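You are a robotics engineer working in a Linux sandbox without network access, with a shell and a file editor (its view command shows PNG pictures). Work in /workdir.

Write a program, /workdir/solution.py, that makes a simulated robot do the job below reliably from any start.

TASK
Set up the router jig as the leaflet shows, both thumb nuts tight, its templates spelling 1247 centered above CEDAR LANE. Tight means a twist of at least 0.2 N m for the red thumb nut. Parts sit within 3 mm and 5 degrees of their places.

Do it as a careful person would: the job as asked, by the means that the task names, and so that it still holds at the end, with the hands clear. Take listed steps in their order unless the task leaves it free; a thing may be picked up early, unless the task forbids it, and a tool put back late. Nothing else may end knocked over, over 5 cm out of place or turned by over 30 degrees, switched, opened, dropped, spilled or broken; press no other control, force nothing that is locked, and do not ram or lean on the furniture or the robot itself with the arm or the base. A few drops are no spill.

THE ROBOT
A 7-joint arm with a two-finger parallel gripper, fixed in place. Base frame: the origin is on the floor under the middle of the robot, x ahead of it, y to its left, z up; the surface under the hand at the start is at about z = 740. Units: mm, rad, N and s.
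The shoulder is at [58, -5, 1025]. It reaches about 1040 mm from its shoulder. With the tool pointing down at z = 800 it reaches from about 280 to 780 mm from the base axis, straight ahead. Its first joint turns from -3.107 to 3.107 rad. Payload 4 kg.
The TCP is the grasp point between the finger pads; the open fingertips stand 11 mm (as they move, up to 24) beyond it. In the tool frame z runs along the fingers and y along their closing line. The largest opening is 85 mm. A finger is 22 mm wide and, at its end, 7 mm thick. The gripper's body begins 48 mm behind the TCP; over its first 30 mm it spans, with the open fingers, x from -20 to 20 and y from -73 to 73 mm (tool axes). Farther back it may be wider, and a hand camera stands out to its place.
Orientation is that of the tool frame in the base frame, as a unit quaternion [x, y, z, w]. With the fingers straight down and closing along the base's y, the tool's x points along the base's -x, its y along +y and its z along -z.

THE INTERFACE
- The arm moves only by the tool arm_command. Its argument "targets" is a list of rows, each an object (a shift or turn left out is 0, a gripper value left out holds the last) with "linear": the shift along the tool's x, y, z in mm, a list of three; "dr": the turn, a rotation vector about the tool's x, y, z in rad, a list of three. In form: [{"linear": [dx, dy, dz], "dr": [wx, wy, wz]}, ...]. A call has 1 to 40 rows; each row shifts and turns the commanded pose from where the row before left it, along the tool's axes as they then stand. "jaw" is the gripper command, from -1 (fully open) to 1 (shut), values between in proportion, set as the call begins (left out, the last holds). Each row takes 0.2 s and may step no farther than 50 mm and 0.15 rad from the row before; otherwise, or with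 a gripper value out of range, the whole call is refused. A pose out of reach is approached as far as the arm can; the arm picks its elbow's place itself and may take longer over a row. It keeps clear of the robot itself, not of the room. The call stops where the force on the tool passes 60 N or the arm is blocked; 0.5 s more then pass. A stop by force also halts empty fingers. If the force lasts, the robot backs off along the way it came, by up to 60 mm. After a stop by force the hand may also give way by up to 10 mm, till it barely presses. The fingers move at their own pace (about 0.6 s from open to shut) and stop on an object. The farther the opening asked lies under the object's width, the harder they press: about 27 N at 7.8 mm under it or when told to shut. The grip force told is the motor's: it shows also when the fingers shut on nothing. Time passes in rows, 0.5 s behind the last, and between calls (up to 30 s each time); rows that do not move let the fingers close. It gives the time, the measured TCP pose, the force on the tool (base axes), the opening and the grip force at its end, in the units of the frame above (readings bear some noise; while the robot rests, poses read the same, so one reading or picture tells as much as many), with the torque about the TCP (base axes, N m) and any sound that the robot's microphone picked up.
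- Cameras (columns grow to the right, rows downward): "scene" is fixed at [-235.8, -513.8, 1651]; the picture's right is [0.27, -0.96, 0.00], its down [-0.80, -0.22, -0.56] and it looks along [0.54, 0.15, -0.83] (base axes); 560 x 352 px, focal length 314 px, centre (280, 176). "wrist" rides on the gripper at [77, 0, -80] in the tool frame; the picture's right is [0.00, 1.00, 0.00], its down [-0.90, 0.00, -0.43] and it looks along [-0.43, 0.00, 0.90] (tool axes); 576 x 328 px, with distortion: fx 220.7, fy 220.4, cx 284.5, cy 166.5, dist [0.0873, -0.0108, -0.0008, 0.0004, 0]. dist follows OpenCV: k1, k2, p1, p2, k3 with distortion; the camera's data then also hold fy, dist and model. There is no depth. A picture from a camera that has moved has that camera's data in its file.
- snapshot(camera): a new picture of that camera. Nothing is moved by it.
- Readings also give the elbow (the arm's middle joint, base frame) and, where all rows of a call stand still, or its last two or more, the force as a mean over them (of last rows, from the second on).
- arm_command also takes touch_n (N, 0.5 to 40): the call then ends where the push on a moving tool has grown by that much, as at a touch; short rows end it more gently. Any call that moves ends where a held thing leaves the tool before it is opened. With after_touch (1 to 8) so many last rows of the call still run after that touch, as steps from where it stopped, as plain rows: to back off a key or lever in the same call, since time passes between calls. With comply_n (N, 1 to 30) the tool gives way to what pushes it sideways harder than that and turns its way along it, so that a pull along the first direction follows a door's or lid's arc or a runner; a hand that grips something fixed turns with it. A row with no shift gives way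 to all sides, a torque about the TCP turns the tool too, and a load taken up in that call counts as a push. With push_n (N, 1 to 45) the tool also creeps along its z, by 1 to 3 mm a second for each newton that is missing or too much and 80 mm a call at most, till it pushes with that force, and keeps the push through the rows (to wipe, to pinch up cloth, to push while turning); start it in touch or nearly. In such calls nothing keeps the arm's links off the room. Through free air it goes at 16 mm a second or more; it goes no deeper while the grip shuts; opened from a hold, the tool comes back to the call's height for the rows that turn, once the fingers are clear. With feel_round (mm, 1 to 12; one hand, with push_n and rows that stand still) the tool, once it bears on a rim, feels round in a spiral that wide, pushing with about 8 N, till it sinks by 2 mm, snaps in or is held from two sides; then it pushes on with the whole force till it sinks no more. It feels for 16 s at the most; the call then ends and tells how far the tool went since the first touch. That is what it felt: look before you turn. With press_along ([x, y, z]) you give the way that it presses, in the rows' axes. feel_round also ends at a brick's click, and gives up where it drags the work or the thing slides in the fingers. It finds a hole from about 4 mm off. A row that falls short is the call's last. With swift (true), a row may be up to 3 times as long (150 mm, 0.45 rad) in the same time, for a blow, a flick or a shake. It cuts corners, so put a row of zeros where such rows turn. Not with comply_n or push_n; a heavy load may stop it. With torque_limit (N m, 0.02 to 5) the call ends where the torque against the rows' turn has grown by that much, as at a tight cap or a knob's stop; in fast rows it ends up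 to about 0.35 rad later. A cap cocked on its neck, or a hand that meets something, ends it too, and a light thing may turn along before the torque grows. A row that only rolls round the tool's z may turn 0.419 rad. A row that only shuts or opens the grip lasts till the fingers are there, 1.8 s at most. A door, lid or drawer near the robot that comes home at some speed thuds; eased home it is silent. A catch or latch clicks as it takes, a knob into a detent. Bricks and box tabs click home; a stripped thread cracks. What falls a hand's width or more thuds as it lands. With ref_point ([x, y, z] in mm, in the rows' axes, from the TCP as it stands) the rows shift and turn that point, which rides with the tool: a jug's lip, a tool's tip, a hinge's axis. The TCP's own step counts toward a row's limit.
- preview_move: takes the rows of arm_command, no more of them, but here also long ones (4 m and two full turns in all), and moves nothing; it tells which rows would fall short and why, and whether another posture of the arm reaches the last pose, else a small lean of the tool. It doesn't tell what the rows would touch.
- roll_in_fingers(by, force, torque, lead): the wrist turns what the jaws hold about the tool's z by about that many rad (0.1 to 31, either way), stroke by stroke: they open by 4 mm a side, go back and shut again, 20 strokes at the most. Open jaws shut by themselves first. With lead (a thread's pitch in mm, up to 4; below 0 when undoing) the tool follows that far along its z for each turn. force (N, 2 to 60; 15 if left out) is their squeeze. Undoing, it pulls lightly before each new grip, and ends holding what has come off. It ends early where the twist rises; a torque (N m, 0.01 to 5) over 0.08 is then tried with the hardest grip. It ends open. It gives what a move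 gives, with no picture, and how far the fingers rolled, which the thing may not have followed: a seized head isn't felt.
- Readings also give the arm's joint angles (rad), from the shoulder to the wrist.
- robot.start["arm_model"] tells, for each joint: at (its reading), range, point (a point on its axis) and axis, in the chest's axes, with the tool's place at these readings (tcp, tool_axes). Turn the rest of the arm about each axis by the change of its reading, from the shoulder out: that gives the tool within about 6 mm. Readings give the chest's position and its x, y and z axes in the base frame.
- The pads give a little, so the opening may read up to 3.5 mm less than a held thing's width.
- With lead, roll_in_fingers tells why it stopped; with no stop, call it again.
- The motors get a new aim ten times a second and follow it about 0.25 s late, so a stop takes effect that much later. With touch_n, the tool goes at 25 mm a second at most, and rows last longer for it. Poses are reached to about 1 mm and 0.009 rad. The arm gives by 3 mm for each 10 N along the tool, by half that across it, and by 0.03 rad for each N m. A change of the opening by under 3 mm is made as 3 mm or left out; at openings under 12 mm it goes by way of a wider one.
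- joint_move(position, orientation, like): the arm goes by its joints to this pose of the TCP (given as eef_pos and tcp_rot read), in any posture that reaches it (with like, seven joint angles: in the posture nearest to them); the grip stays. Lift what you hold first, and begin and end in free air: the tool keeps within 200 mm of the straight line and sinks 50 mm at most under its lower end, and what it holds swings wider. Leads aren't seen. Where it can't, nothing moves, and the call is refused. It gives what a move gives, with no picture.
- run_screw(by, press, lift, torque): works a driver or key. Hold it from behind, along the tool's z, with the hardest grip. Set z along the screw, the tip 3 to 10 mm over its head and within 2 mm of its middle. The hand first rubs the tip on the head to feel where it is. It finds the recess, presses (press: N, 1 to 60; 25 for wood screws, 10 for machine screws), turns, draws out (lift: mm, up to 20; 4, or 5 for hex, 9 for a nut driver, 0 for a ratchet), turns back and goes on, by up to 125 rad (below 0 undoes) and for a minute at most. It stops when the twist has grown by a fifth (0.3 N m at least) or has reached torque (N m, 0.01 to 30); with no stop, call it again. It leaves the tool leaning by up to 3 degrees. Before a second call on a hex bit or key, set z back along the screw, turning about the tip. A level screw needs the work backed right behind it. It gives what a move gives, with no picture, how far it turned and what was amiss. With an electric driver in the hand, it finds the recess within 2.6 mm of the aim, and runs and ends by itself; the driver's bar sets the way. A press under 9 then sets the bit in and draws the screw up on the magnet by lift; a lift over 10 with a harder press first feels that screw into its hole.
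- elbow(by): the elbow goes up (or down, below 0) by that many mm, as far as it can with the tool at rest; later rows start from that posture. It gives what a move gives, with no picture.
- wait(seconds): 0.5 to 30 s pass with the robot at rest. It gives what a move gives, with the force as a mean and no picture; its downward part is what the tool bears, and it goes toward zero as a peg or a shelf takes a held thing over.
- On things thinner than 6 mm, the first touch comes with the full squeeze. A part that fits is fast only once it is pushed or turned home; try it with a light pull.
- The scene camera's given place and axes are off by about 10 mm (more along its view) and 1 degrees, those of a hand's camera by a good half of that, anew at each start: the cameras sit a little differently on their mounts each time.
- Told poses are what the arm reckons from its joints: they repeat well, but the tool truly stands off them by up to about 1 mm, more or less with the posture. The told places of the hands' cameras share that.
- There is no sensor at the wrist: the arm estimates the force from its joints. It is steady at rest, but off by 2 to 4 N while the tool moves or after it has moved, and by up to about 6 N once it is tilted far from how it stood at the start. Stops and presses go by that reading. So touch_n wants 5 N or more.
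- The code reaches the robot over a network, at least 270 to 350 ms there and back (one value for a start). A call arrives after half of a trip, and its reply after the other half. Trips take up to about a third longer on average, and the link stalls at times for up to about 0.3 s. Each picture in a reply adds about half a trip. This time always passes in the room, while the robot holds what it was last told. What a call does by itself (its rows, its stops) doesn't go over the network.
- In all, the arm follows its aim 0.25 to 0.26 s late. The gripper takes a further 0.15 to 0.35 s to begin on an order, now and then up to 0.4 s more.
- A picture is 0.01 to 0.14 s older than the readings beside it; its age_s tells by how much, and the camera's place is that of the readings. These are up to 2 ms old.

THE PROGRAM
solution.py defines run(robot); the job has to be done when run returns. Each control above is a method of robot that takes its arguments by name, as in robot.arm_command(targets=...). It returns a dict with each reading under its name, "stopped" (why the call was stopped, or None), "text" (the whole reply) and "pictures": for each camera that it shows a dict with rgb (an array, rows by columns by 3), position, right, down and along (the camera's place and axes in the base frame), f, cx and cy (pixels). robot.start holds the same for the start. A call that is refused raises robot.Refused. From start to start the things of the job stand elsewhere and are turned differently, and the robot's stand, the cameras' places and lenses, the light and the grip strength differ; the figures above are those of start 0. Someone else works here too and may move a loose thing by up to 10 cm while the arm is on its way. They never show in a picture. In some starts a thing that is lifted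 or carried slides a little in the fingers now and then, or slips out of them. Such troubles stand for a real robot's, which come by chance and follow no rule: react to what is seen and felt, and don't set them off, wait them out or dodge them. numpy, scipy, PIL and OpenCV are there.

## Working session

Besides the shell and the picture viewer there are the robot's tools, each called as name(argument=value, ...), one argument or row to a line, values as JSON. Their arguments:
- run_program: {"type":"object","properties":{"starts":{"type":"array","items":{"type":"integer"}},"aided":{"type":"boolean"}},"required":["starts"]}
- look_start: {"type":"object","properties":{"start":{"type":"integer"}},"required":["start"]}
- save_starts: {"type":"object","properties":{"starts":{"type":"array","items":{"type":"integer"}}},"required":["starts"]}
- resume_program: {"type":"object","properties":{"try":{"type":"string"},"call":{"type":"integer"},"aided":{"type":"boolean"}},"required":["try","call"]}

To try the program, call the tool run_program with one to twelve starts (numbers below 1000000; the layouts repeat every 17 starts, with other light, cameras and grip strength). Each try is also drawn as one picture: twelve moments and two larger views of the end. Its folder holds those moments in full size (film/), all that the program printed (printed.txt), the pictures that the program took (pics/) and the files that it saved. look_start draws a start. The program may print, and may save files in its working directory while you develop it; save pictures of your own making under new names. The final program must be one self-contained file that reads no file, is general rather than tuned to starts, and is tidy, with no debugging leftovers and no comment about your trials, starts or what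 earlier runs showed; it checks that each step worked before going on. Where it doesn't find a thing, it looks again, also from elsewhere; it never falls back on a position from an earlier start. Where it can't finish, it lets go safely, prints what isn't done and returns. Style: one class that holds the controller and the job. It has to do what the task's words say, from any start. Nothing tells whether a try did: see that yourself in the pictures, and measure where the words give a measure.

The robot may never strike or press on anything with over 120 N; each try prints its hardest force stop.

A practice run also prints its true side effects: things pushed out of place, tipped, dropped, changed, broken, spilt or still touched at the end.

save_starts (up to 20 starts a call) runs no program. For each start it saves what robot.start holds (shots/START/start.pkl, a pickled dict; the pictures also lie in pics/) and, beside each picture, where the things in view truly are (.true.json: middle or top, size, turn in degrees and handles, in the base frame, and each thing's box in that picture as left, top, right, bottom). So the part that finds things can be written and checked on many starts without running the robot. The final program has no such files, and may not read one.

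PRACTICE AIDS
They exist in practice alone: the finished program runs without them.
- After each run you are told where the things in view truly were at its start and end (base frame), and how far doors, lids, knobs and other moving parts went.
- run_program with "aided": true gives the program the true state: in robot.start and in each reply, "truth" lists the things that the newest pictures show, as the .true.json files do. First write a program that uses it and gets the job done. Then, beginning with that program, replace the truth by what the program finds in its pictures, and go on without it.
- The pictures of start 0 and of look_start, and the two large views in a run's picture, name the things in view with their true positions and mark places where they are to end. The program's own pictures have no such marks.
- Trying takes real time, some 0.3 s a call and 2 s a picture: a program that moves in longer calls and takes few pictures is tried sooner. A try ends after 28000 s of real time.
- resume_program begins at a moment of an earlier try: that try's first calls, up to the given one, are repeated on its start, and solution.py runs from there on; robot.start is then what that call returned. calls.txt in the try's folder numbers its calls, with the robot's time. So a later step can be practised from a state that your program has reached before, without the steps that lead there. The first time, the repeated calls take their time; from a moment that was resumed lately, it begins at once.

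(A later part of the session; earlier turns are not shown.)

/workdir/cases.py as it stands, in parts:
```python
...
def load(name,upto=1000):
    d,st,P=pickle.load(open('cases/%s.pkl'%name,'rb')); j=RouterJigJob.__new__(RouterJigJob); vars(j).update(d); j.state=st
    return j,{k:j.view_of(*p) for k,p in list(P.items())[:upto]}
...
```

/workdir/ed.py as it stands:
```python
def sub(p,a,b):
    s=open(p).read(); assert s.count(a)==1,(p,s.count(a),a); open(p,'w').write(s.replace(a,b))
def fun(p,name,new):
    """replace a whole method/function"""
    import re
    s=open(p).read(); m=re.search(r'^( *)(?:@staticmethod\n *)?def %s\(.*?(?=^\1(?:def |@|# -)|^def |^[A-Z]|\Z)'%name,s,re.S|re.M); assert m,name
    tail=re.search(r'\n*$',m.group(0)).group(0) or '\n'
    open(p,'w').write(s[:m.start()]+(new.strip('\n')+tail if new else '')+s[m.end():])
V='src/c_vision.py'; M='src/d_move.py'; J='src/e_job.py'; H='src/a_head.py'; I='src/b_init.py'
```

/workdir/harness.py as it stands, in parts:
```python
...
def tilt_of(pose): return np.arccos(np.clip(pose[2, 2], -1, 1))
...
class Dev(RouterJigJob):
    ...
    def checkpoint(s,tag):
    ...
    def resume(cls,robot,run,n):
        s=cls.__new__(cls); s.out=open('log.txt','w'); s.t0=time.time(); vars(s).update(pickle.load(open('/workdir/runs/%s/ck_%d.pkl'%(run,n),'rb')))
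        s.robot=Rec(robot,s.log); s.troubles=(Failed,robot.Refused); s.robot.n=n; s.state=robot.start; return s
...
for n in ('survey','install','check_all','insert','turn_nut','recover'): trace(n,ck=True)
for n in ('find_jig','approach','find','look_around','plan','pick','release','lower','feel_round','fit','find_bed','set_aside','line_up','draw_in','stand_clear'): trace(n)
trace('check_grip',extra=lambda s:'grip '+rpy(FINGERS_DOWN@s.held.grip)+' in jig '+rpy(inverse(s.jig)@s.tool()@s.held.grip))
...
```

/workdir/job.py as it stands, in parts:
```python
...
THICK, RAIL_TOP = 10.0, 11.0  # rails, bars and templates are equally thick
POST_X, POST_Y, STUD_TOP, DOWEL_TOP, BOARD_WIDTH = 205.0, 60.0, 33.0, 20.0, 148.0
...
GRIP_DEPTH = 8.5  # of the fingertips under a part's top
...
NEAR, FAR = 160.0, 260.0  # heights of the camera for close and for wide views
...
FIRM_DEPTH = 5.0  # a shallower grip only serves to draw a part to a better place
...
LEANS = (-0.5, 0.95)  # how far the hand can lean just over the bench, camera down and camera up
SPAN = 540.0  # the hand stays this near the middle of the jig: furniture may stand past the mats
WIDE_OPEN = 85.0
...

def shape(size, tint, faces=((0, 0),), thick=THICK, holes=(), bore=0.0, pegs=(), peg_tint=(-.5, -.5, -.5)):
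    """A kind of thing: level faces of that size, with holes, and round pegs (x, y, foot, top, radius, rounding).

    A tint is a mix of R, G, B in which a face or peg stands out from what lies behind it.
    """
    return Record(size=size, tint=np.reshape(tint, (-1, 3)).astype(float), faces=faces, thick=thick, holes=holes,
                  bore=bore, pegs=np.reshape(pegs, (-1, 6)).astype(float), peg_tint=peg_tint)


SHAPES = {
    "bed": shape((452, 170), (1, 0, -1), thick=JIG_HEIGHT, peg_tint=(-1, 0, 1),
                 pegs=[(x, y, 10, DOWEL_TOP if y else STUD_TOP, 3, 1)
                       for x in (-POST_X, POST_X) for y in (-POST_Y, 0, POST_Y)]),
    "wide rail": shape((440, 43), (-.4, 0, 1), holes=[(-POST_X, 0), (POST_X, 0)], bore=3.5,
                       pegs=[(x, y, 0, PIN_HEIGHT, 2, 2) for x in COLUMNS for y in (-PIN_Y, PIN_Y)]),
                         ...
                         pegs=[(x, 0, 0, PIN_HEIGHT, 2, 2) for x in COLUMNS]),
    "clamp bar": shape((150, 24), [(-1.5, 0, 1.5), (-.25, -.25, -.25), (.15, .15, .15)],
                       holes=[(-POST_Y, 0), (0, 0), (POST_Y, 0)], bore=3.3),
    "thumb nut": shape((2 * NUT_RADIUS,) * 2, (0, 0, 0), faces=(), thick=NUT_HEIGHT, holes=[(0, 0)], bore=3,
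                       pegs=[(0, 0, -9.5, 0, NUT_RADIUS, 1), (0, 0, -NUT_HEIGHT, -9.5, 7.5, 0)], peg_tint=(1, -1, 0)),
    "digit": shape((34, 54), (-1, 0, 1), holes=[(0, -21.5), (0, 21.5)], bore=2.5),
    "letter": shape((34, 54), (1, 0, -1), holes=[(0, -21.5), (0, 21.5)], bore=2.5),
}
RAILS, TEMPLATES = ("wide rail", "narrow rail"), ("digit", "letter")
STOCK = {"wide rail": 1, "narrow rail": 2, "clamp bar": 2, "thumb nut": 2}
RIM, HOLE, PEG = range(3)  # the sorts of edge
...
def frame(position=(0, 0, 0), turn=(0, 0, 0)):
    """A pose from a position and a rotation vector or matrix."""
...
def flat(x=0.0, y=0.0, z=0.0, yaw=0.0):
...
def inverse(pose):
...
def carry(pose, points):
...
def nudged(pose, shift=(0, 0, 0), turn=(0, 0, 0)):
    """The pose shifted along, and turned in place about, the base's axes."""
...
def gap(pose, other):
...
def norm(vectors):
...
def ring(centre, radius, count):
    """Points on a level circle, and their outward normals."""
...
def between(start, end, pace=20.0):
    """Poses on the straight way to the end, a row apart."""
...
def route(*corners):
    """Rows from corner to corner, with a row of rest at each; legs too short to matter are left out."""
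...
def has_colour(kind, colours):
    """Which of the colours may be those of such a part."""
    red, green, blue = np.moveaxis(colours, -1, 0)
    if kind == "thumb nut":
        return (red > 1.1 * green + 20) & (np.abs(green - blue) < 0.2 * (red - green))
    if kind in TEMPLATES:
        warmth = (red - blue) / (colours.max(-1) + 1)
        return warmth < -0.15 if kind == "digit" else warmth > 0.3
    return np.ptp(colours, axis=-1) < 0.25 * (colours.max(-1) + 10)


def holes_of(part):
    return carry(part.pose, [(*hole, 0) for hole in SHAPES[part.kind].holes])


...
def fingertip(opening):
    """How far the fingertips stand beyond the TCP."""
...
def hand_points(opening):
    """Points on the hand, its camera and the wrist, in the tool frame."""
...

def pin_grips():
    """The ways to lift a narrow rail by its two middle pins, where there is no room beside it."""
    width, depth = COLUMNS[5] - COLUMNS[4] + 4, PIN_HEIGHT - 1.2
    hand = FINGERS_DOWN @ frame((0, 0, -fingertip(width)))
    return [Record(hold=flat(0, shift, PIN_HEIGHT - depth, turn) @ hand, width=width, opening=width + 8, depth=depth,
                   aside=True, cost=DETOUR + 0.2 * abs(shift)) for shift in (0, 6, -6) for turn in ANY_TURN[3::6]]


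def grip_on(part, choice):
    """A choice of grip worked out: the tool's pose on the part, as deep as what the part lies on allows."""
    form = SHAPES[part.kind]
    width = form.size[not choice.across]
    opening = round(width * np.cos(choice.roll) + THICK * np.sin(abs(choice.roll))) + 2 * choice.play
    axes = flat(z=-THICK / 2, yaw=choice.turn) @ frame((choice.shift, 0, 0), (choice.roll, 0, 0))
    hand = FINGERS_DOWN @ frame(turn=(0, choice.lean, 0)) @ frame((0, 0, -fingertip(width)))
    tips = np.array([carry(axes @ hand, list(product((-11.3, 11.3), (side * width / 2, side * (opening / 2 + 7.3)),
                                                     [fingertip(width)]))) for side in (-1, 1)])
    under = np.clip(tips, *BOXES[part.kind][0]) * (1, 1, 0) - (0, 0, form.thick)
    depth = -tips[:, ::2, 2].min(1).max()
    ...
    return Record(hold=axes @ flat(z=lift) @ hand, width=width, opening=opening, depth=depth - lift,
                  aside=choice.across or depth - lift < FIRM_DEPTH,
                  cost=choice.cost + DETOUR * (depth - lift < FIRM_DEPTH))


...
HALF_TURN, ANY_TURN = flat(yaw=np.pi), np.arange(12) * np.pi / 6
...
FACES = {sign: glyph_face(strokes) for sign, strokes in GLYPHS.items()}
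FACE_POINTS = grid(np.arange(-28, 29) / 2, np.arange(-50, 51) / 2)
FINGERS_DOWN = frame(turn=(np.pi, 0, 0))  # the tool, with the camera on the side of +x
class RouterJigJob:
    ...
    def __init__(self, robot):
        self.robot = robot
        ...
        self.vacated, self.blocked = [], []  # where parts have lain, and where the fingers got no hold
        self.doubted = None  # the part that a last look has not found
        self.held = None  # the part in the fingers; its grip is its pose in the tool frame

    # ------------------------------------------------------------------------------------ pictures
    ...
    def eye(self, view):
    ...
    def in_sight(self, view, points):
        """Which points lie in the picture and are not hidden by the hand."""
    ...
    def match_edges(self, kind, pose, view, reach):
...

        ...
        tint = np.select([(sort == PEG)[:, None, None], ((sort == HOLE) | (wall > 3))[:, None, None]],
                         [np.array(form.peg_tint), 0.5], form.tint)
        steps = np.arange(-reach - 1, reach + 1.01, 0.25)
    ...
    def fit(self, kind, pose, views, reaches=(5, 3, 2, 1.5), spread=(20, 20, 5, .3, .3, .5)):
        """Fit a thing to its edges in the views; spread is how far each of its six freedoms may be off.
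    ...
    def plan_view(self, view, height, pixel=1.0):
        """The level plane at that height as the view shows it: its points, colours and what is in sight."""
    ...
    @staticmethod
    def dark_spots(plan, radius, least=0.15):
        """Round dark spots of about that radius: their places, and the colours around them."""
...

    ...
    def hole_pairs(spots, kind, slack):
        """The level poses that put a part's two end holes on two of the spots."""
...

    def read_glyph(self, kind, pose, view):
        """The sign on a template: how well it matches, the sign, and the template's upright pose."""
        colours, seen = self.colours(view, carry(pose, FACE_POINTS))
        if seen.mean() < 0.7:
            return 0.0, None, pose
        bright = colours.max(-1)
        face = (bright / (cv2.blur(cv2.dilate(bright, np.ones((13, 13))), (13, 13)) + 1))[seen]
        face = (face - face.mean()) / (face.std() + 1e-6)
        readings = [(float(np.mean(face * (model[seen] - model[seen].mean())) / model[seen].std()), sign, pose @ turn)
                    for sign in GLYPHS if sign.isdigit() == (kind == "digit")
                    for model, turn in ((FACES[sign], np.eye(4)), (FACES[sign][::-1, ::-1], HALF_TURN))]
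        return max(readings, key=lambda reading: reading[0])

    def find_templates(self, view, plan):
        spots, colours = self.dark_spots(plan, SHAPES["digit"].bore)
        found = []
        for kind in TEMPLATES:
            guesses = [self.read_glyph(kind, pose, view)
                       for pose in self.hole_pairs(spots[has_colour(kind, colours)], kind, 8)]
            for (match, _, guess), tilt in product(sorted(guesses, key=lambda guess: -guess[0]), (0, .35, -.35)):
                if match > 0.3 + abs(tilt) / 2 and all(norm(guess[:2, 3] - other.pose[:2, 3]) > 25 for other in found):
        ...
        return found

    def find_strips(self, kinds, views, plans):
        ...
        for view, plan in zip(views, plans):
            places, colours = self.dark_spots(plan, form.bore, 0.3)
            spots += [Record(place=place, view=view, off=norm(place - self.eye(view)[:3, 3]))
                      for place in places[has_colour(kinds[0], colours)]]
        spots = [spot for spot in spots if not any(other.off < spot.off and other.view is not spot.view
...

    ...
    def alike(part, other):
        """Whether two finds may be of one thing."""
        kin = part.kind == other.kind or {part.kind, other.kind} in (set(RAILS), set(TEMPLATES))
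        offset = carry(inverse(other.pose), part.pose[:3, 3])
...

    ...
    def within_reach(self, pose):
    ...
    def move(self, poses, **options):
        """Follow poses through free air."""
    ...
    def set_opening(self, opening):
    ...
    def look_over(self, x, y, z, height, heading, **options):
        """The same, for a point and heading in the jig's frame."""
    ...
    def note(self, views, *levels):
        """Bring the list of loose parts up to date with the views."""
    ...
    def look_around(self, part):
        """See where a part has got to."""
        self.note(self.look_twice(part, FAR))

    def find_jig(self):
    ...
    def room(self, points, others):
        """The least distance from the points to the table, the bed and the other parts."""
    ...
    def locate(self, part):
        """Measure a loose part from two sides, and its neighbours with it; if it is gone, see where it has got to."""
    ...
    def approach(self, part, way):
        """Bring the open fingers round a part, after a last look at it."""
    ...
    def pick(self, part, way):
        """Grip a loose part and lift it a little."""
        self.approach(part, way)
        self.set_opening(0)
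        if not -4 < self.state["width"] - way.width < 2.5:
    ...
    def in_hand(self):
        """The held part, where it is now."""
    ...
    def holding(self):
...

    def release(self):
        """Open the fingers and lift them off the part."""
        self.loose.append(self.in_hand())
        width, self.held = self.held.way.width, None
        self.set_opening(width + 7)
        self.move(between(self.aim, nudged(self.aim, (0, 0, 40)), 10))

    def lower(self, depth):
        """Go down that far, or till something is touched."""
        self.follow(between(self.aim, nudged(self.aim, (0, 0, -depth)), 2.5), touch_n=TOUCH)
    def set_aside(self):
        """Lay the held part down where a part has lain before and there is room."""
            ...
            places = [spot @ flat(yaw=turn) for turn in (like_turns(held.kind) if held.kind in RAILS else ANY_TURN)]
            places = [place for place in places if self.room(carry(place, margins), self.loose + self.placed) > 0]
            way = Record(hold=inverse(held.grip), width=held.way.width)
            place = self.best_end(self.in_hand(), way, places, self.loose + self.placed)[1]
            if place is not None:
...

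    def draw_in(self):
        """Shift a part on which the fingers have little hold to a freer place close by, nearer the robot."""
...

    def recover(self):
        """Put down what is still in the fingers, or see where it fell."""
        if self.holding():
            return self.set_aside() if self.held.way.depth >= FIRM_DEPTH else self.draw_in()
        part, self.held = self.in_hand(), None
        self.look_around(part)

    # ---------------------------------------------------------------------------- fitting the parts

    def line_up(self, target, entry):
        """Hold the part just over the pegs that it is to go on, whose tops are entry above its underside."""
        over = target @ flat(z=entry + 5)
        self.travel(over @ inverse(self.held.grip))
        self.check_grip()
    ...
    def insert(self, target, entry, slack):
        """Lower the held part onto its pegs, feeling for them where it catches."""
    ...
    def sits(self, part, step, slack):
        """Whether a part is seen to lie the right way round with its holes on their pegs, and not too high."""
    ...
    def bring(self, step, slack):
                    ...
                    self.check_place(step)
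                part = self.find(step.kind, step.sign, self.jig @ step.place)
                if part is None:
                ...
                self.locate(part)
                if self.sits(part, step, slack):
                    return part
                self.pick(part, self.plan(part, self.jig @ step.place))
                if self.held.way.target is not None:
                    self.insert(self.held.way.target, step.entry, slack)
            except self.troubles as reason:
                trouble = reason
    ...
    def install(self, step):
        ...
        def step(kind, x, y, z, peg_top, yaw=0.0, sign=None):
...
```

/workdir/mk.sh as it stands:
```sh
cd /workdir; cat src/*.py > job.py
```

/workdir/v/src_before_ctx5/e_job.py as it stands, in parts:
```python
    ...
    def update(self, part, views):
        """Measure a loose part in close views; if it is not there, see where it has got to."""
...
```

View /workdir/v/a.png

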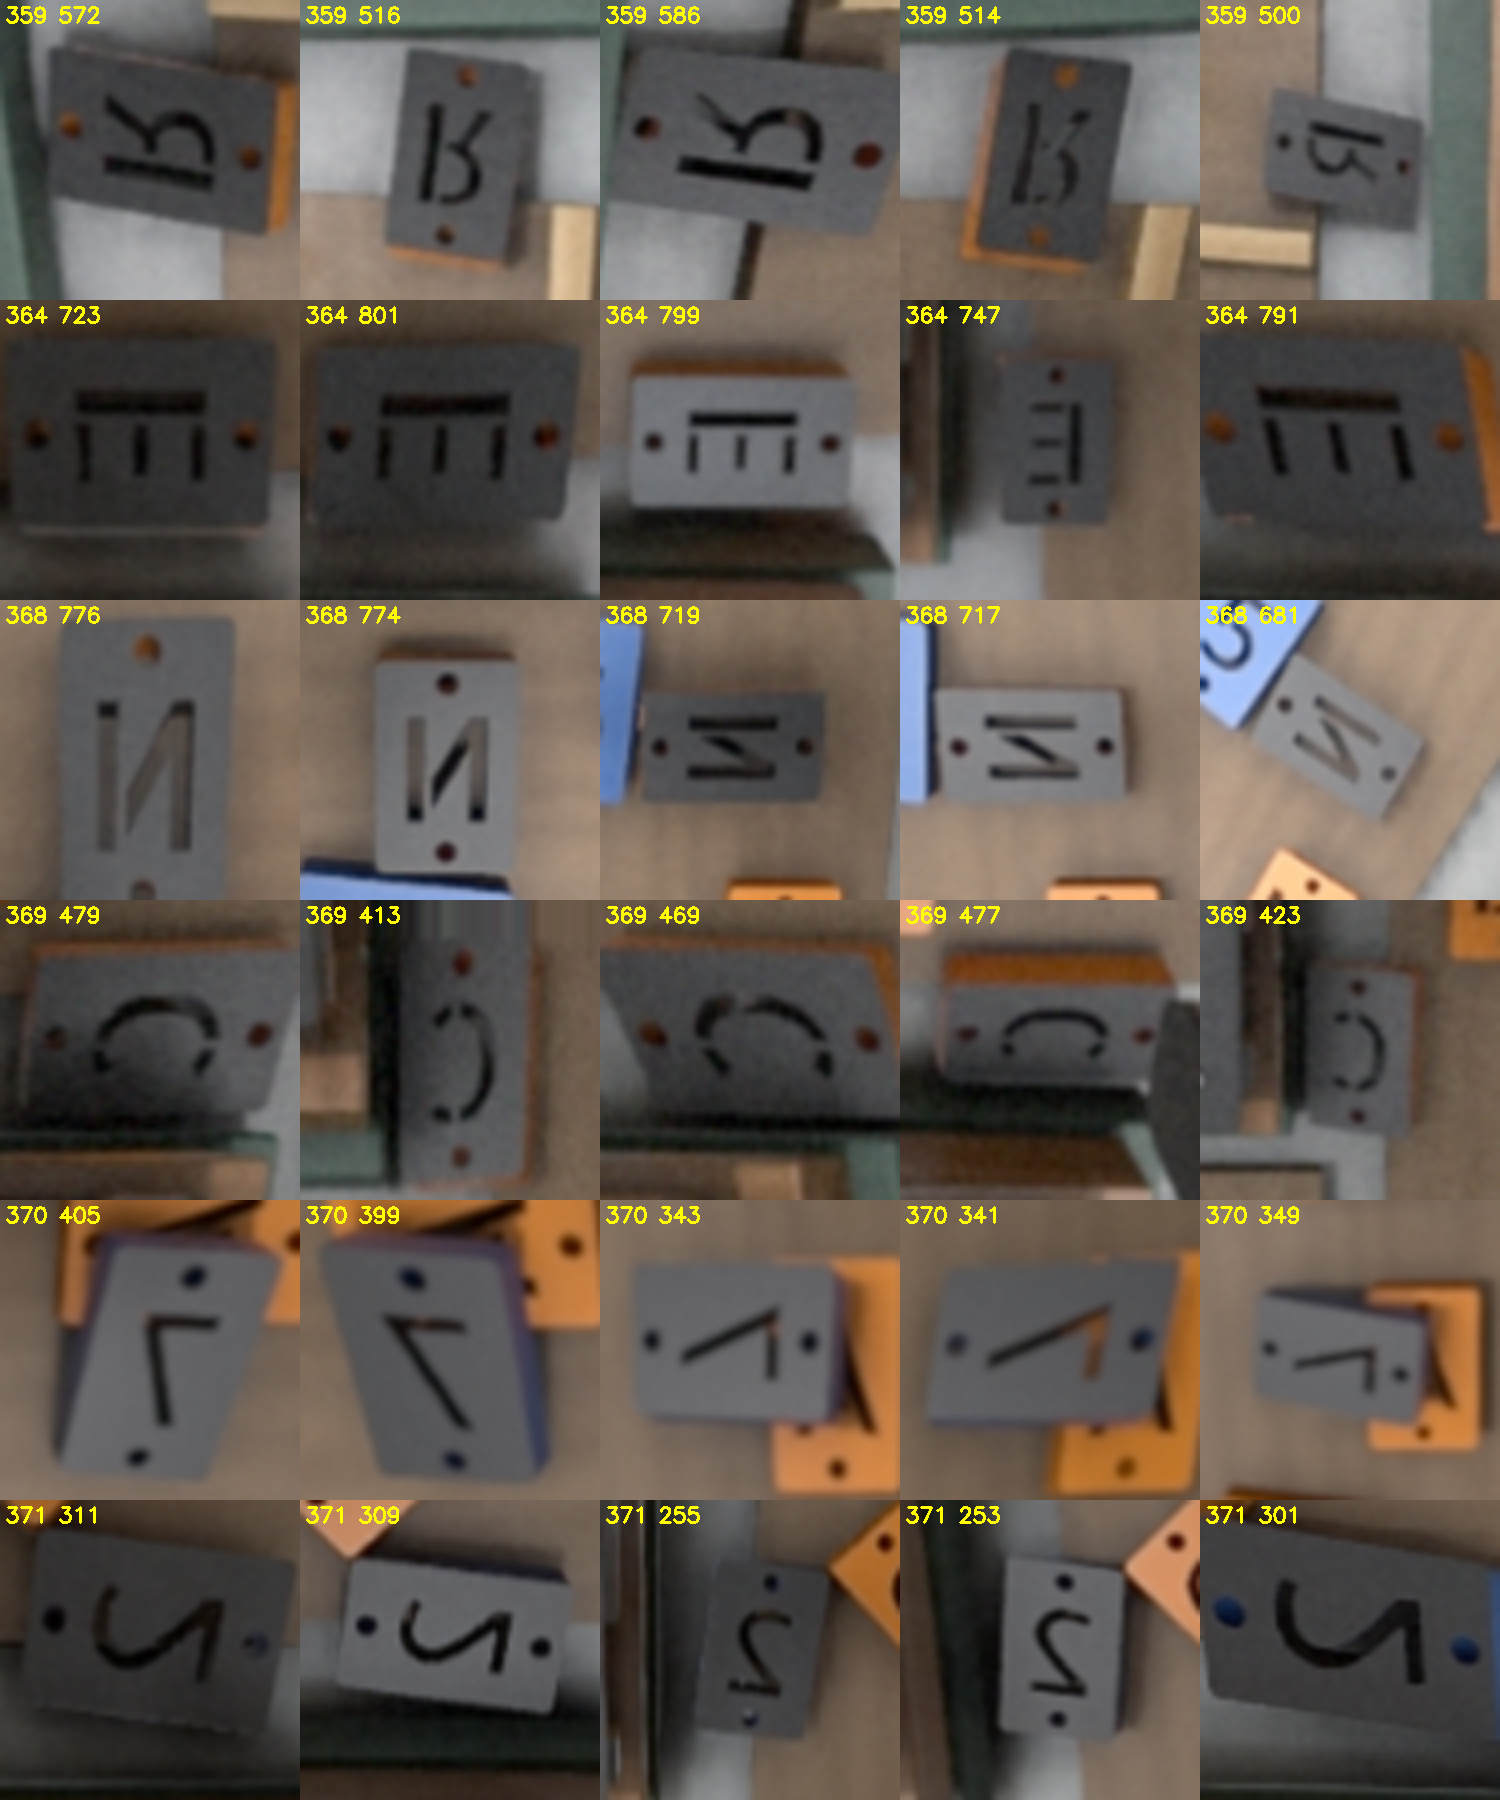

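```bash
cd /workdir; cp -r src src_v1; python3 - <<'E'
from ed import *
sub(H,'''def shape(size, tint, faces=((0, 0),), thick=THICK, holes=(), bore=0.0, pegs=(), peg_tint=(-.5, -.5, -.5)):
    """A kind of thing: level faces of that size, with holes, and round pegs (x, y, foot, top, radius, rounding).

    A tint is a mix of R, G, B in which a face or peg stands out from what lies behind it.
    """
    return Record(size=size, tint=np.reshape(tint, (-1, 3)).astype(float), faces=faces, thick=thick, holes=holes,
                  bore=bore, pegs=np.reshape(pegs, (-1, 6)).astype(float), peg_tint=peg_tint)


''','''def shape(size, tint, faces=((0, 0),), thick=THICK, holes=(), bore=0.0, pegs=(), peg_tint=-.5, wall_tint=.5):
    """A kind of thing: level faces of that size, with holes, and round pegs (x, y, foot, top, radius, rounding).

    A tint is a mix of R, G, B in which a face or peg stands out from what lies behind it, or a face from its walls.
    """
    return Record(size=size, tint=np.reshape(tint, (-1, 3)).astype(float), faces=faces, thick=thick, holes=holes,
                  bore=bore, pegs=np.reshape(pegs, (-1, 6)).astype(float), peg_tint=peg_tint, wall_tint=wall_tint)


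GREY, PIN_HOLES = [(-1.5, 0, 1.5), (-.25, -.25, -.25), (.15, .15, .15)], [(0, -21.5), (0, 21.5)]
''')
sub(H,'''    "clamp bar": shape((150, 24), [(-1.5, 0, 1.5), (-.25, -.25, -.25), (.15, .15, .15)],
                       holes=[(-POST_Y, 0), (0, 0), (POST_Y, 0)], bore=3.3),
''','''    "clamp bar": shape((150, 24), GREY, holes=[(-POST_Y, 0), (0, 0), (POST_Y, 0)], bore=3.3),
''')
sub(H,'''    "digit": shape((34, 54), (-1, 0, 1), holes=[(0, -21.5), (0, 21.5)], bore=2.5),
    "letter": shape((34, 54), (1, 0, -1), holes=[(0, -21.5), (0, 21.5)], bore=2.5),
}
RAILS, TEMPLATES = ("wide rail", "narrow rail"), ("digit", "letter")
''','''    "digit": shape((34, 54), (-1, 0, 1), holes=PIN_HOLES, bore=2.5),
    "letter": shape((34, 54), (1, 0, -1), holes=PIN_HOLES, bore=2.5),
    "back": shape((34, 54), GREY, holes=PIN_HOLES, bore=2.5, wall_tint=1.5 * np.eye(3)),  # a template, face down
}
RAILS, TEMPLATES = ("wide rail", "narrow rail"), ("digit", "letter", "back")
''')
sub(H,'''    if kind in TEMPLATES:
        warmth''','''    if kind in ("digit", "letter"):
        warmth''')
sub(H,'''def holes_of(part):''','''def lightness(kind, colours):
    """A measure in which a part's top is lighter than its holes; the holes in a grey back show their colour."""
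    return colours.min(-1) if kind == "back" else colours.max(-1)


def holes_of(part):''')
sub(V,"[np.array(form.peg_tint), 0.5], form.tint)","[np.array(form.peg_tint), form.wall_tint], form.tint)")
fun(V,'dark_spots','''
    @staticmethod
    def find_holes(kind, plan, least):
        """Round dark spots that may be holes in such a part."""
        smooth, radius = cv2.GaussianBlur(plan.image, (0, 0), 0.8), SHAPES[kind].bore
        light = lightness(kind, smooth) + 6
        shifts = np.round(ring((0, 0), radius + 1.7, 8)[0][:, :2]).astype(int)
        around = np.sort([np.roll(light, shift, (0, 1)) for shift in shifts], 0)[1]
        depth = np.where(plan.seen, 1 - cv2.GaussianBlur(light, (0, 0), radius / 2.5) / around, 0)
        rows, columns = np.nonzero((depth > least) & (depth == cv2.dilate(depth, np.ones((7, 7)))))
        colours = np.median([smooth[(rows + r) % len(light), (columns + c) % len(light)] for r, c in shifts], 0)
        return plan.points[rows, columns][has_colour(kind, colours.reshape(-1, 3))]
''')
fun(V,'read_glyph','''
    def read_glyph(self, kind, pose, view):
        """The sign on a template: how well it matches, the sign, and the template's upright pose."""
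        colours, seen = self.colours(view, carry(pose, FACE_POINTS * (-1 if kind == "back" else 1, 1, 1)))
        if seen.mean() < 0.7:
            return 0.0, None, pose
        light = lightness(kind, colours)
        face = (light / (cv2.blur(cv2.dilate(light, np.ones((13, 13))), (13, 13)) + 1))[seen]
        face = (face - face.mean()) / (face.std() + 1e-6)
        readings = [(float(np.mean(face * (model[seen] - model[seen].mean())) / model[seen].std()), sign, pose @ turn)
                    for sign in GLYPHS if kind in ("back", "digit" if sign.isdigit() else "letter")
                    for model, turn in ((FACES[sign], np.eye(4)), (FACES[sign][::-1, ::-1], HALF_TURN))]
        return max(readings, key=lambda reading: reading[0])
''')
sub(V,'''        spots, colours = self.dark_spots(plan, SHAPES["digit"].bore)
        found = []
        for kind in TEMPLATES:
            guesses = [self.read_glyph(kind, pose, view)
                       for pose in self.hole_pairs(spots[has_colour(kind, colours)], kind, 8)]
''','''        found = []
        for kind in TEMPLATES:
            guesses = [self.read_glyph(kind, pose, view)
                       for pose in self.hole_pairs(self.find_holes(kind, plan, 0.15), kind, 8)]
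''')
sub(V,'''            places, colours = self.dark_spots(plan, form.bore, 0.3)
''','')
sub(V,"for place in places[has_colour(kinds[0], colours)]]","for place in self.find_holes(kinds[0], plan, 0.3)]")
E
sh mk.sh; cat > t42.py <<'E'
from cases import *
import time,sys
P=pickle.load(open('cases/flipped_at.pk','rb'))
for name,p in P.items():
    j,V=load(name,24); w=carry(j.jig,p); print(name)
    for k,v in V.items():
        if not j.in_sight(v,w+np.array([(25,25,0),(-25,-25,0),(25,-25,0),(-25,25,0)])).all(): continue
        plan=j.plan_view(v,j.table+20); t=time.time()
        sp=j.find_holes('back',plan,0.15); pairs=j.hole_pairs(sp,'back',8)
        G=sorted([j.read_glyph('back',q,v) for q in pairs],key=lambda g:-g[0]); t1=time.time()-t
        near=[g for g in G if norm(g[2][:2,3]-w[:2])<12]; far=[g for g in G if norm(g[2][:2,3]-w[:2])>25]
        s='  %d off %.0f h %.0f spots %d pairs %d %.1fs far %s n>.3 %d |'%(k,norm(j.eye(v)[:2,3]-w[:2]),j.eye(v)[2,3]-w[2],len(sp),len(pairs),t1,'%.2f'%far[0][0] if far else '',sum(g[0]>.3 for g in far))
        if near:
            s+=' %.2f %s'%near[0][:2]
            for tilt in (0,.35,-.35):
                f=j.fit('back',near[0][2]@frame(turn=(0,tilt,0)),[v],(4,4,3,2,1.5),(20,20,12,.3,.3,.5)); m=j.read_glyph('back',f.pose,v)
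                s+=' | %.2f %s sc %.2f h %.2f z%.0f t%.0f'%(m[0],m[1],f.score,f.shares[1],f.pose[2,3]-j.table,np.degrees(tilt_of(f.pose)))
        print(s)
E
python3 t42.py
```

```text
359_495
  498 off 91 h 337 spots 62 pairs 55 0.4s far 0.47 n>.3 26 | 0.72 R | 0.76 R sc 0.80 h 1.00 z4 t27 | 0.74 R sc 0.83 h 1.00 z5 t32 | 0.78 R sc 0.78 h 0.97 z1 t14
  500 off 55 h 336 spots 56 pairs 50 0.3s far 0.44 n>.3 19 | 0.93 R | 0.94 R sc 0.81 h 1.00 z11 t15 | 0.94 R sc 0.82 h 1.00 z11 t16 | 0.94 R sc 0.82 h 1.00 z11 t15
  502 off 121 h 200 spots 21 pairs 17 0.1s far 0.47 n>.3 11 | 0.00 None | 0.00 None sc 0.57 h 0.81 z14 t13 | 0.00 None sc 0.59 h 0.85 z14 t16 | 0.00 None sc 0.53 h 0.81 z15 t13
  512 off 224 h 260 spots 16 pairs 2 0.1s far 0.38 n>.3 1 | 0.75 R | 0.64 R sc 0.70 h 0.78 z25 t11 | 0.43 R sc 0.47 h 0.50 z9 t25 | 0.40 M sc 0.00 h 0.00 z20 t20
  514 off 105 h 259 spots 14 pairs 2 0.1s far 0.26 n>.3 0 | 0.65 R | 0.45 4 sc 0.61 h 0.62 z49 t12 | 0.44 R sc 0.51 h 0.72 z31 t50 | 0.78 R sc 0.41 h 0.91 z28 t17
  516 off 32 h 259 spots 14 pairs 9 0.1s far 0.32 n>.3 1 | 0.86 R | 0.95 R sc 0.94 h 0.97 z15 t12 | 0.95 R sc 0.96 h 0.97 z15 t12 | 0.95 R sc 0.96 h 0.94 z15 t13
  518 off 141 h 259 spots 25 pairs 15 0.1s far 0.40 n>.3 4 | 0.91 R | 0.96 R sc 0.88 h 1.00 z17 t13 | 0.96 R sc 0.86 h 1.00 z17 t13 | 0.96 R sc 0.89 h 1.00 z17 t13
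  530 off 155 h 259 spots 40 pairs 43 0.3s far 0.48 n>.3 13 | 0.89 R | 0.95 R sc 0.87 h 1.00 z13 t14 | 0.95 R sc 0.87 h 1.00 z13 t15 | 0.95 R sc 0.86 h 1.00 z13 t14
364_715
  719 off 43 h 338 spots 31 pairs 25 0.2s far 0.55 n>.3 7 | 0.84 E | 0.78 E sc 0.66 h 1.00 z12 t33 | 0.87 E sc 0.60 h 0.97 z18 t12 | 0.77 E sc 0.67 h 1.00 z12 t34
  723 off 41 h 202 spots 15 pairs 14 0.1s far 0.44 n>.3 2 | 0.93 E | 0.94 E sc 0.93 h 0.88 z17 t5 | 0.94 E sc 0.93 h 0.91 z17 t5 | 0.94 E sc 0.89 h 0.91 z17 t12
  743 off 196 h 260 spots 31 pairs 23 0.2s far 0.48 n>.3 8 | 0.94 E | 0.96 E sc 0.98 h 1.00 z20 t1 | 0.96 E sc 0.98 h 1.00 z20 t1 | 0.96 E sc 0.98 h 1.00 z20 t1
  745 off 131 h 260 spots 26 pairs 17 0.1s far 0.36 n>.3 1 | 0.95 E | 0.96 E sc 0.89 h 1.00 z24 t3 | 0.96 E sc 0.90 h 1.00 z24 t3 | 0.96 E sc 0.90 h 1.00 z24 t3
  747 off 88 h 260 spots 21 pairs 16 0.1s far 0.34 n>.3 2 | 0.95 E | 0.96 E sc 0.80 h 1.00 z17 t1 | 0.96 E sc 0.78 h 1.00 z17 t1 | 0.96 E sc 0.79 h 1.00 z16 t2
  749 off 164 h 260 spots 20 pairs 7 0.1s far 0.38 n>.3 2 |
  751 off 274 h 260 spots 20 pairs 9 0.1s far 0.36 n>.3 2 | 0.86 E | 0.68 E sc 0.59 h 0.84 z31 t5 | 0.50 D sc 0.00 h 0.00 z20 t20 | 0.67 E sc 0.49 h 0.81 z26 t4
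368_677
  679 off 132 h 339 spots 50 pairs 55 0.4s far 0.44 n>.3 15 | 0.93 N | 0.94 N sc 0.94 h 1.00 z9 t4 | 0.92 N sc 0.97 h 1.00 z-1 t33 | 0.94 N sc 0.90 h 1.00 z10 t3
  681 off 45 h 339 spots 24 pairs 8 0.1s far 0.38 n>.3 1 | 0.93 N | 0.94 N sc 0.91 h 1.00 z19 t1 | 0.94 N sc 0.94 h 1.00 z17 t4 | 0.94 N sc 0.88 h 1.00 z17 t4
  715 off 195 h 260 spots 29 pairs 16 0.1s far 0.37 n>.3 1 | 0.91 N | 0.93 N sc 0.94 h 1.00 z21 t1 | 0.93 N sc 0.94 h 1.00 z21 t1 | 0.93 N sc 0.94 h 1.00 z21 t1
  717 off 86 h 260 spots 25 pairs 24 0.2s far 0.44 n>.3 4 | 0.94 N | 0.93 N sc 0.89 h 1.00 z11 t7 | 0.92 N sc 0.94 h 1.00 z9 t29 | 0.93 N sc 0.86 h 1.00 z14 t4
  719 off 74 h 260 spots 16 pairs 9 0.1s far 0.16 n>.3 0 | 0.87 N | 0.94 N sc 0.84 h 1.00 z18 t2 | 0.94 N sc 0.90 h 1.00 z15 t14 | 0.94 N sc 0.83 h 1.00 z18 t2
  721 off 180 h 260 spots 9 pairs 6 0.1s far 0.30 n>.3 0 | 0.88 N | 0.87 N sc 1.00 h 1.00 z14 t2 | 0.87 N sc 1.00 h 1.00 z14 t1 | 0.86 N sc 1.00 h 1.00 z14 t2
369_390
  393 off 51 h 338 spots 28 pairs 24 0.2s far 0.57 n>.3 6 | 0.81 C | 0.83 C sc 0.88 h 1.00 z21 t12 | 0.82 C sc 0.88 h 1.00 z21 t12 | 0.83 C sc 0.88 h 1.00 z20 t10
  395 off 141 h 338 spots 40 pairs 36 0.3s far 0.43 n>.3 18 | 0.87 C | 0.91 C sc 0.58 h 1.00 z20 t20 | 0.91 C sc 0.59 h 1.00 z19 t18 | 0.87 C sc 0.54 h 1.00 z12 t48
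  409 off 262 h 260 spots 19 pairs 9 0.1s far 0.40 n>.3 2 |
  417 off 247 h 260 spots 16 pairs 16 0.1s far 0.39 n>.3 4 | 0.39 7 | 0.43 1 sc 0.00 h 0.00 z36 t15 | 0.49 1 sc 0.00 h 0.00 z20 t20 | 0.45 1 sc 0.54 h 0.53 z38 t21
  421 off 148 h 260 spots 39 pairs 48 0.3s far 0.43 n>.3 14 | 0.59 C | 0.91 C sc 0.95 h 1.00 z18 t19 | 0.91 C sc 0.90 h 1.00 z18 t19 | 0.91 C sc 0.95 h 1.00 z19 t19
  423 off 96 h 260 spots 39 pairs 45 0.3s far 0.50 n>.3 13 | 0.85 C | 0.91 C sc 0.93 h 1.00 z17 t18 | 0.91 C sc 0.93 h 1.00 z17 t18 | 0.91 C sc 0.93 h 1.00 z17 t18
  425 off 159 h 260 spots 38 pairs 43 0.3s far 0.47 n>.3 9 | 0.72 C | 0.76 C sc 0.62 h 0.79 z24 t15 | 0.64 C sc 0.49 h 0.67 z8 t14 | 0.76 C sc 0.65 h 0.79 z24 t16
  427 off 265 h 260 spots 33 pairs 35 0.2s far 0.50 n>.3 9 |
370_318
  321 off 67 h 337 spots 40 pairs 34 0.3s far 0.46 n>.3 9 | 0.91 7 | 0.95 7 sc 0.69 h 1.00 z22 t15 | 0.95 7 sc 0.69 h 1.00 z21 t14 | 0.95 7 sc 0.73 h 1.00 z22 t15
  323 off 129 h 337 spots 34 pairs 33 0.3s far 0.47 n>.3 7 | 0.95 7 | 0.97 7 sc 0.76 h 1.00 z25 t15 | 0.96 7 sc 0.76 h 1.00 z25 t15 | 0.96 7 sc 0.74 h 1.00 z25 t15
  341 off 112 h 260 spots 16 pairs 7 0.1s far 0.33 n>.3 2 | 0.91 7 | 0.98 7 sc 0.77 h 1.00 z27 t13 | 0.98 7 sc 0.77 h 1.00 z27 t13 | 0.98 7 sc 0.77 h 1.00 z27 t13
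  343 off 70 h 260 spots 22 pairs 11 0.1s far 0.42 n>.3 3 | 0.88 7 | 0.98 7 sc 0.70 h 1.00 z23 t15 | 0.98 7 sc 0.71 h 1.00 z23 t15 | 0.98 7 sc 0.77 h 1.00 z24 t15
  349 off 119 h 260 spots 21 pairs 18 0.1s far 0.46 n>.3 4 | 0.92 7 | 0.97 7 sc 0.80 h 1.00 z27 t16 | 0.97 7 sc 0.80 h 1.00 z28 t17 | 0.35 7 sc 0.00 h 0.00 z16 t39
371_222
  225 off 171 h 337 spots 78 pairs 82 0.5s far 0.48 n>.3 23 | 0.90 2 | 0.90 2 sc 0.69 h 1.00 z22 t9 | 0.90 2 sc 0.70 h 1.00 z22 t9 | 0.90 2 sc 0.69 h 1.00 z22 t10
  227 off 82 h 336 spots 44 pairs 37 0.3s far 0.47 n>.3 8 | 0.90 2 | 0.91 2 sc 0.80 h 0.84 z17 t11 | 0.91 2 sc 0.81 h 0.88 z19 t12 | 0.91 2 sc 0.81 h 0.84 z16 t9
  251 off 232 h 260 spots 21 pairs 19 0.2s far 0.42 n>.3 2 | 0.94 2 | 0.98 2 sc 0.97 h 1.00 z18 t2 | 0.98 2 sc 0.97 h 1.00 z18 t2 | 0.73 2 sc 0.00 h 0.00 z20 t20
  253 off 122 h 260 spots 36 pairs 41 0.3s far 0.45 n>.3 4 | 0.97 2 | 0.98 2 sc 0.98 h 1.00 z19 t1 | 0.98 2 sc 0.98 h 1.00 z18 t1 | 0.98 2 sc 0.98 h 1.00 z19 t1
  255 off 69 h 260 spots 43 pairs 50 0.3s far 0.50 n>.3 11 | 0.93 2 | 0.93 2 sc 0.90 h 0.84 z28 t5 | 0.94 2 sc 0.90 h 0.88 z29 t5 | 0.94 2 sc 0.87 h 0.84 z25 t5
  257 off 153 h 261 spots 47 pairs 54 0.3s far 0.49 n>.3 11 | 0.96 2 | 0.96 2 sc 0.83 h 1.00 z20 t2 | 0.96 2 sc 0.83 h 1.00 z20 t2 | 0.96 2 sc 0.82 h 1.00 z20 t2
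  259 off 266 h 260 spots 42 pairs 41 0.3s far 0.48 n>.3 11 | 0.78 2 | 0.76 2 sc 0.68 h 0.78 z26 t4 | 0.74 2 sc 0.00 h 0.00 z20 t20 | 0.65 7 sc 0.41 h 0.84 z28 t14
```

```bash
cd /workdir; python3 - <<'E'
from ed import *
sub(I,'''        self.doubted = None  # the part that a last look has not found
''','''        self.doubted = None  # the part that a last look has not found
        self.lost = set()  # the signs of templates that have gone astray, and so may lie face down
''')
sub(V,'''    def read_glyph(self''','''    def signs_of(self, kind):
        return [sign for sign in GLYPHS if (sign in self.lost if kind == "back" else sign.isdigit() == (kind == "digit"))]

    def read_glyph(self''')
sub(V,'''                    for sign in GLYPHS if kind in ("back", "digit" if sign.isdigit() else "letter")
''','''                    for sign in self.signs_of(kind)
''')
sub(V,"        for kind in TEMPLATES:\n            guesses","        for kind in filter(self.signs_of, TEMPLATES):\n            guesses")
sub(V,"kin = part.kind == other.kind or {part.kind, other.kind} in (set(RAILS), set(TEMPLATES))","kin = any(part.kind in kinds and other.kind in kinds for kinds in (RAILS, TEMPLATES, [part.kind]))")
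sub(M,'''        """See where a part has got to."""
''','''        """See where a part has got to."""
        self.lost.add(part.sign)
''')
sub(H,'''def pin_grips():''','''def leaning(height, lean):
    """The tool's pose on a template, with the fingertips about that high over what it lies on."""
    tips = flat(z=height - THICK + 1.7) @ FINGERS_DOWN @ frame(turn=(0, lean, 0))
    return tips @ frame((0, 0, -fingertip(SHAPES["back"].size[1])))


def pin_grips():''')
sub(H,'''aside=choice.across or depth - lift < FIRM_DEPTH,''','''aside=choice.across or depth - lift < FIRM_DEPTH or part.kind == "back",''')
sub(H,'''SPAN = 540.0''','''STROKE = (-0.5, np.pi / 2 - 0.5)  # the hand's leans before and after it gives a template a quarter turn
SPAN = 540.0''')
fun(J,'find','''
    def find(self, step):
        """The nearest loose part for a step; if none is known the bench is searched, and again from elsewhere."""
        def known():
            return [part for part in self.loose if (part.sign or part.kind) == (step.sign or step.kind)]

        views, stops = [], [(x, y + shift, -20, height, heading)
                            for shift, height, heading in ((0, FAR, np.pi / 2), (-40, 200, 0))
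                            for y, way in ((-150, 1), (30, -1), (-280, 1)) for x in way * np.linspace(-480, 480, 9)]
        while stops and not known():
            with suppress(*self.troubles):
                views = views[-4 * (step.kind in RAILS) or len(views):] + [self.look_over(*stops.pop(0))]
                self.note(views)
        return min(known(), key=lambda part: gap(part.pose, self.jig @ step.place), default=None)
''')
sub(J,"part = self.find(step.kind, step.sign, self.jig @ step.place)","part = self.find(step)")
sub(J,'''        """Grip a loose part and lift it a little."""
        self.approach(part, way)
''','''        """Grip the part round which the fingers stand, and lift it a little."""
''')
sub(J,'''                self.pick(part, self.plan(part, self.jig @ step.place))
                if self.held.way.target is not None:
                    self.insert(self.held.way.target, step.entry, slack)
''','''                way = self.plan(part, self.jig @ step.place)
                self.approach(part, way)
                self.pick(part, way)
                if way.target is not None:
                    self.insert(way.target, step.entry, slack)
''')
sub(J,'''            places = [place for place in places if self.room(carry(place, margins), self.loose + self.placed) > 0]
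''','''            places = [place for place in places if self.room(carry(place, margins), self.loose + self.placed) > 0
                      and (held.kind != "back" or self.can_turn_over(place, self.loose))]
''')
sub(J,'''    def draw_in(self):''','''    def can_turn_over(self, pose, others):
        tools = [pose @ leaning(height, lean) for height, lean in product((10, 45), STROKE)]
        return all(self.within_reach(tool) and self.room(carry(tool, hand_points(64)), others + self.placed) > 2
                   for tool in tools)

    def turn_over(self, part):
        """Turn a template face up where it lies, in two strokes by way of its long edge."""
        self.locate(part)
        others = [other for other in self.loose if other is not part]
        spot = max((part.pose, part.pose @ HALF_TURN), key=lambda pose: self.can_turn_over(pose, others))
        breadth, length = SHAPES[part.kind].size
        way = Record(hold=inverse(part.pose) @ spot @ leaning(THICK / 2, STROKE[0]), width=length, opening=length + 8,
                     depth=GRIP_DEPTH)
        self.approach(part, way)
        for height in (breadth / 2, THICK / 2):
            self.pick(part, way)
            self.move(between(self.aim, spot @ leaning(height + 20, STROKE[1])))
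            self.lower(23)
            part = self.release()
            if height > THICK:
                self.move(route(self.aim, *(spot @ leaning(height + rise, STROKE[0]) for rise in (30, 0))))
        self.look_around(part)

    def draw_in(self):''')
fun(J,'release','''
    def release(self):
        """Open the fingers and lift them off the part; gives the part."""
        part, width, self.held = self.in_hand(), self.held.way.width, None
        self.loose.append(part)
        self.set_opening(width + 7)
        self.move(between(self.aim, nudged(self.aim, (0, 0, 40)), 10))
        return part
''')
fun(J,'recover','''
    def recover(self):
        """Put down what is still in the fingers, or see where it fell."""
        if not self.holding():
            part, self.held = self.in_hand(), None
            self.look_around(part)
        elif self.held.way.depth < FIRM_DEPTH:
            self.draw_in()
        elif self.held.kind == "back":
            self.turn_over(self.set_aside())
        else:
            self.set_aside()
''')
sub(J,"                if self.sits(part, step, slack):\n                    return part","                if part.kind == step.kind and self.sits(part, step, slack):\n                    return part")
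sub('harness.py',"'draw_in','stand_clear')","'draw_in','stand_clear','turn_over')")
sub('harness.py',"s=cls.__new__(cls); s.out=","s=cls.__new__(cls); s.lost=set(); s.out=")
sub('cases.py',"vars(j).update(d); j.state=st","j.lost=set(); vars(j).update(d); j.state=st")
E
sh mk.sh; awk 'length>120{print FILENAME": "FNR}' job.py; for r in 359:495 364:715 368:677 369:390 370:318 371:222; do s=${r%:*}; n=${r#*:}; grep -n -E "CHECKPOINT" runs/025_start$s/log.txt | awk -v n=$n '{for(i=1;i<=NF;i++) if($i=="CHECKPOINT" || $i ~ /CHECKPOINT$/){c=$(i+1); if(c>=n-3 && c<=n+3) print}}'; done; ls runs | tail -25 | tr '\n' ' '; ls *.py | tr '\n' ' '
```

```text
job.py: 642
1089:  CHECKPOINT 493 drop real 862s cpu 100s
1094: CHECKPOINT 495 recover [] real 866s cpu 100s
1556: CHECKPOINT 712 insert [(255.06 -514.41 800.12 y-134.98 t0.06), 10.00] real 1314s cpu 135s
1559:  CHECKPOINT 713 drop real 1318s cpu 135s
1564: CHECKPOINT 715 recover [] real 1321s cpu 135s
1493:  CHECKPOINT 675 drop real 1239s cpu 151s
1498: CHECKPOINT 677 recover [] real 1242s cpu 151s
835: CHECKPOINT 387 insert [(445.64 140.68 798.20 y-89.95 t0.01), 10.00] real 757s cpu 78s
838:  CHECKPOINT 388 drop real 759s cpu 78s
843: CHECKPOINT 390 recover [] real 762s cpu 78s
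677: CHECKPOINT 315 insert [(421.22 -387.00 799.75 y-134.97 t0.03), 10.00] real 563s cpu 46s
680:  CHECKPOINT 316 drop real 565s cpu 46s
685: CHECKPOINT 318 recover [] real 567s cpu 46s
458: CHECKPOINT 219 insert [(507.37 -371.75 799.85 y-135.04 t0.01), 10.00] real 444s cpu 51s
461:  CHECKPOINT 220 drop real 446s cpu 51s
466: CHECKPOINT 222 recover [] real 448s cpu 51s
024_start345 024_start347 024_start348 024_start351 024_start352 024_start353 024_start354 025_start359 025_start361 025_start362 025_start364 025_start368 025_start369 025_start370 025_start371 026_start400 026_start401 026_start402 026_start403 026_start404 026_start405 026_start406 026_start407 026_start408 026_start409 an.py cal1.py cal2.py cases.py dev.py e1.py e2.py e3.py ed.py geo.py harness.py job.py job_v1.py m1.py m2.py m3.py m4.py mkset.py sc.py sheet.py show.py solution.py stress.py sv.py t1.py t10.py t11.py t12.py t13.py t14.py t15.py t16.py t17.py t18.py t19.py t2.py t20.py t21.py t22.py t23.py t24.py t25.py t26.py t27.py t28.py t29.py t3.py t30.py t31.py t32.py t33.py t34.py t35.py t36.py t37.py t38.py t39.py t4.py t40.py t41.py t42.py t5.py t6.py t7.py t8.py t9.py tl.py 
```

```bash
cd /workdir; python3 - <<'E'
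from ed import *
sub(V,'''        return [sign for sign in GLYPHS if (sign in self.lost if kind == "back" else sign.isdigit() == (kind == "digit"))]
''','''        if kind == "back":
            return [sign for sign in GLYPHS if sign in self.lost]
        return [sign for sign in GLYPHS if sign.isdigit() == (kind == "digit")]
''')
E
sh mk.sh; cat > res.sh <<'E'
#!/bin/sh
# res.sh RUN CALL : stub that goes on with the first step whose place is empty
cat > solution.py <<X
import sys; sys.path.insert(0,'/workdir')
from harness import *
def run(robot):
    j=Dev.resume(robot,'$1',$2)
    steps=[s for s in j.steps() if s.kind!='thumb nut' or '$3'=='nut']
    todo=[s for s in steps if not any(gap(p.pose,j.jig@s.place)<8 and p.kind==s.kind for p in j.placed) and (not j.held or (s.kind,s.sign)==(j.held.kind,j.held.sign))]
    try: j.install(todo[0]); print('done',todo[0].kind,todo[0].sign)
    except Exception: traceback.print_exc(file=j.out); traceback.print_exc(limit=-2)
    j.checkpoint('end')
X
E
chmod +x res.sh; ./res.sh 025_start371 222
```

```text
(no output)
```

resume_program(
  try="025_start371",
  call=222,
)

```text
start 371: the program ran to its end; ended at 1072 s after 312 calls; force stops 0; side effects: none; picture: runs/027_start371/film.png
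truly, at the start (base frame, mm): router jig bed middle [467.0, -357.0, 775.0], turned -135.0 degrees; narrow pin rail middle [312.0, -179.0, 764.0], turned -134.0 degrees; wide pin rail middle [349.0, -215.0, 764.0], turned -134.0 degrees; narrow pin rail middle [385.0, -250.0, 764.0], turned -134.0 degrees; clamp bar middle [763.0, -151.0, 753.0], turned 135.0 degrees; clamp bar middle [222.0, -713.0, 753.0], turned -67.0 degrees; number one template middle [653.0, -40.0, 753.0], turned -135.0 degrees; number two template middle [193.0, -500.0, 753.0], turned -135.0 degrees; number four template middle [552.0, -25.0, 753.0], turned -135.0 degrees; number seven template middle [108.0, -585.0, 753.0], turned -135.0 degrees; letter c template middle [93.0, -484.0, 753.0], turned -135.0 degrees; letter e template middle [625.0, 86.0, 753.0], turned -129.0 degrees; letter d template middle [233.0, -564.0, 753.0], turned 89.0 degrees; letter a template middle [669.0, -142.0, 753.0], turned -135.0 degrees; letter r template middle [135.0, -442.0, 753.0], turned -135.0 degrees; letter l template middle [595.0, 18.0, 753.0], turned -135.0 degrees
truly, at the end (base frame, mm): router jig bed middle [467.0, -357.0, 775.0], turned -135.0 degrees; narrow pin rail middle [425.0, -314.0, 787.0], turned -135.0 degrees; wide pin rail middle [468.0, -358.0, 787.0], turned -135.0 degrees; narrow pin rail middle [510.0, -399.0, 787.0], turned -135.0 degrees; clamp bar middle [613.0, -212.0, 794.0], turned 45.0 degrees; clamp bar middle [323.0, -502.0, 794.0], turned 45.0 degrees; number one template middle [533.0, -346.0, 794.0], turned -135.0 degrees; number two template middle [349.0, -215.0, 753.0], turned 46.0 degrees; number four template middle [552.0, -25.0, 753.0], turned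 -135.0 degrees; letter c template middle [93.0, -484.0, 753.0], turned -135.0 degrees; letter e template middle [625.0, 86.0, 753.0], turned -129.0 degrees; letter d template middle [233.0, -565.0, 753.0], turned 88.0 degrees; letter a template middle [669.0, -142.0, 753.0], turned -135.0 degrees; letter r template middle [135.0, -442.0, 753.0], turned -135.0 degrees; letter l template middle [595.0, 18.0, 753.0], turned -135.0 degrees; letter n template middle [695.0, 2.0, 753.0], turned -135.0 degrees
Traceback (most recent call last):
  File "/workdir/job.py", line 1409, in install
    step.part = self.screw_on(step) if step.kind == "thumb nut" else self.bring(step, SLACK)
                                                                     ~~~~~~~~~~^^^^^^^^^^^^^
  File "/workdir/job.py", line 1375, in bring
    raise Failed(trouble or "it does not sit on its pegs")
job.Failed: it is not seen under the hand
```

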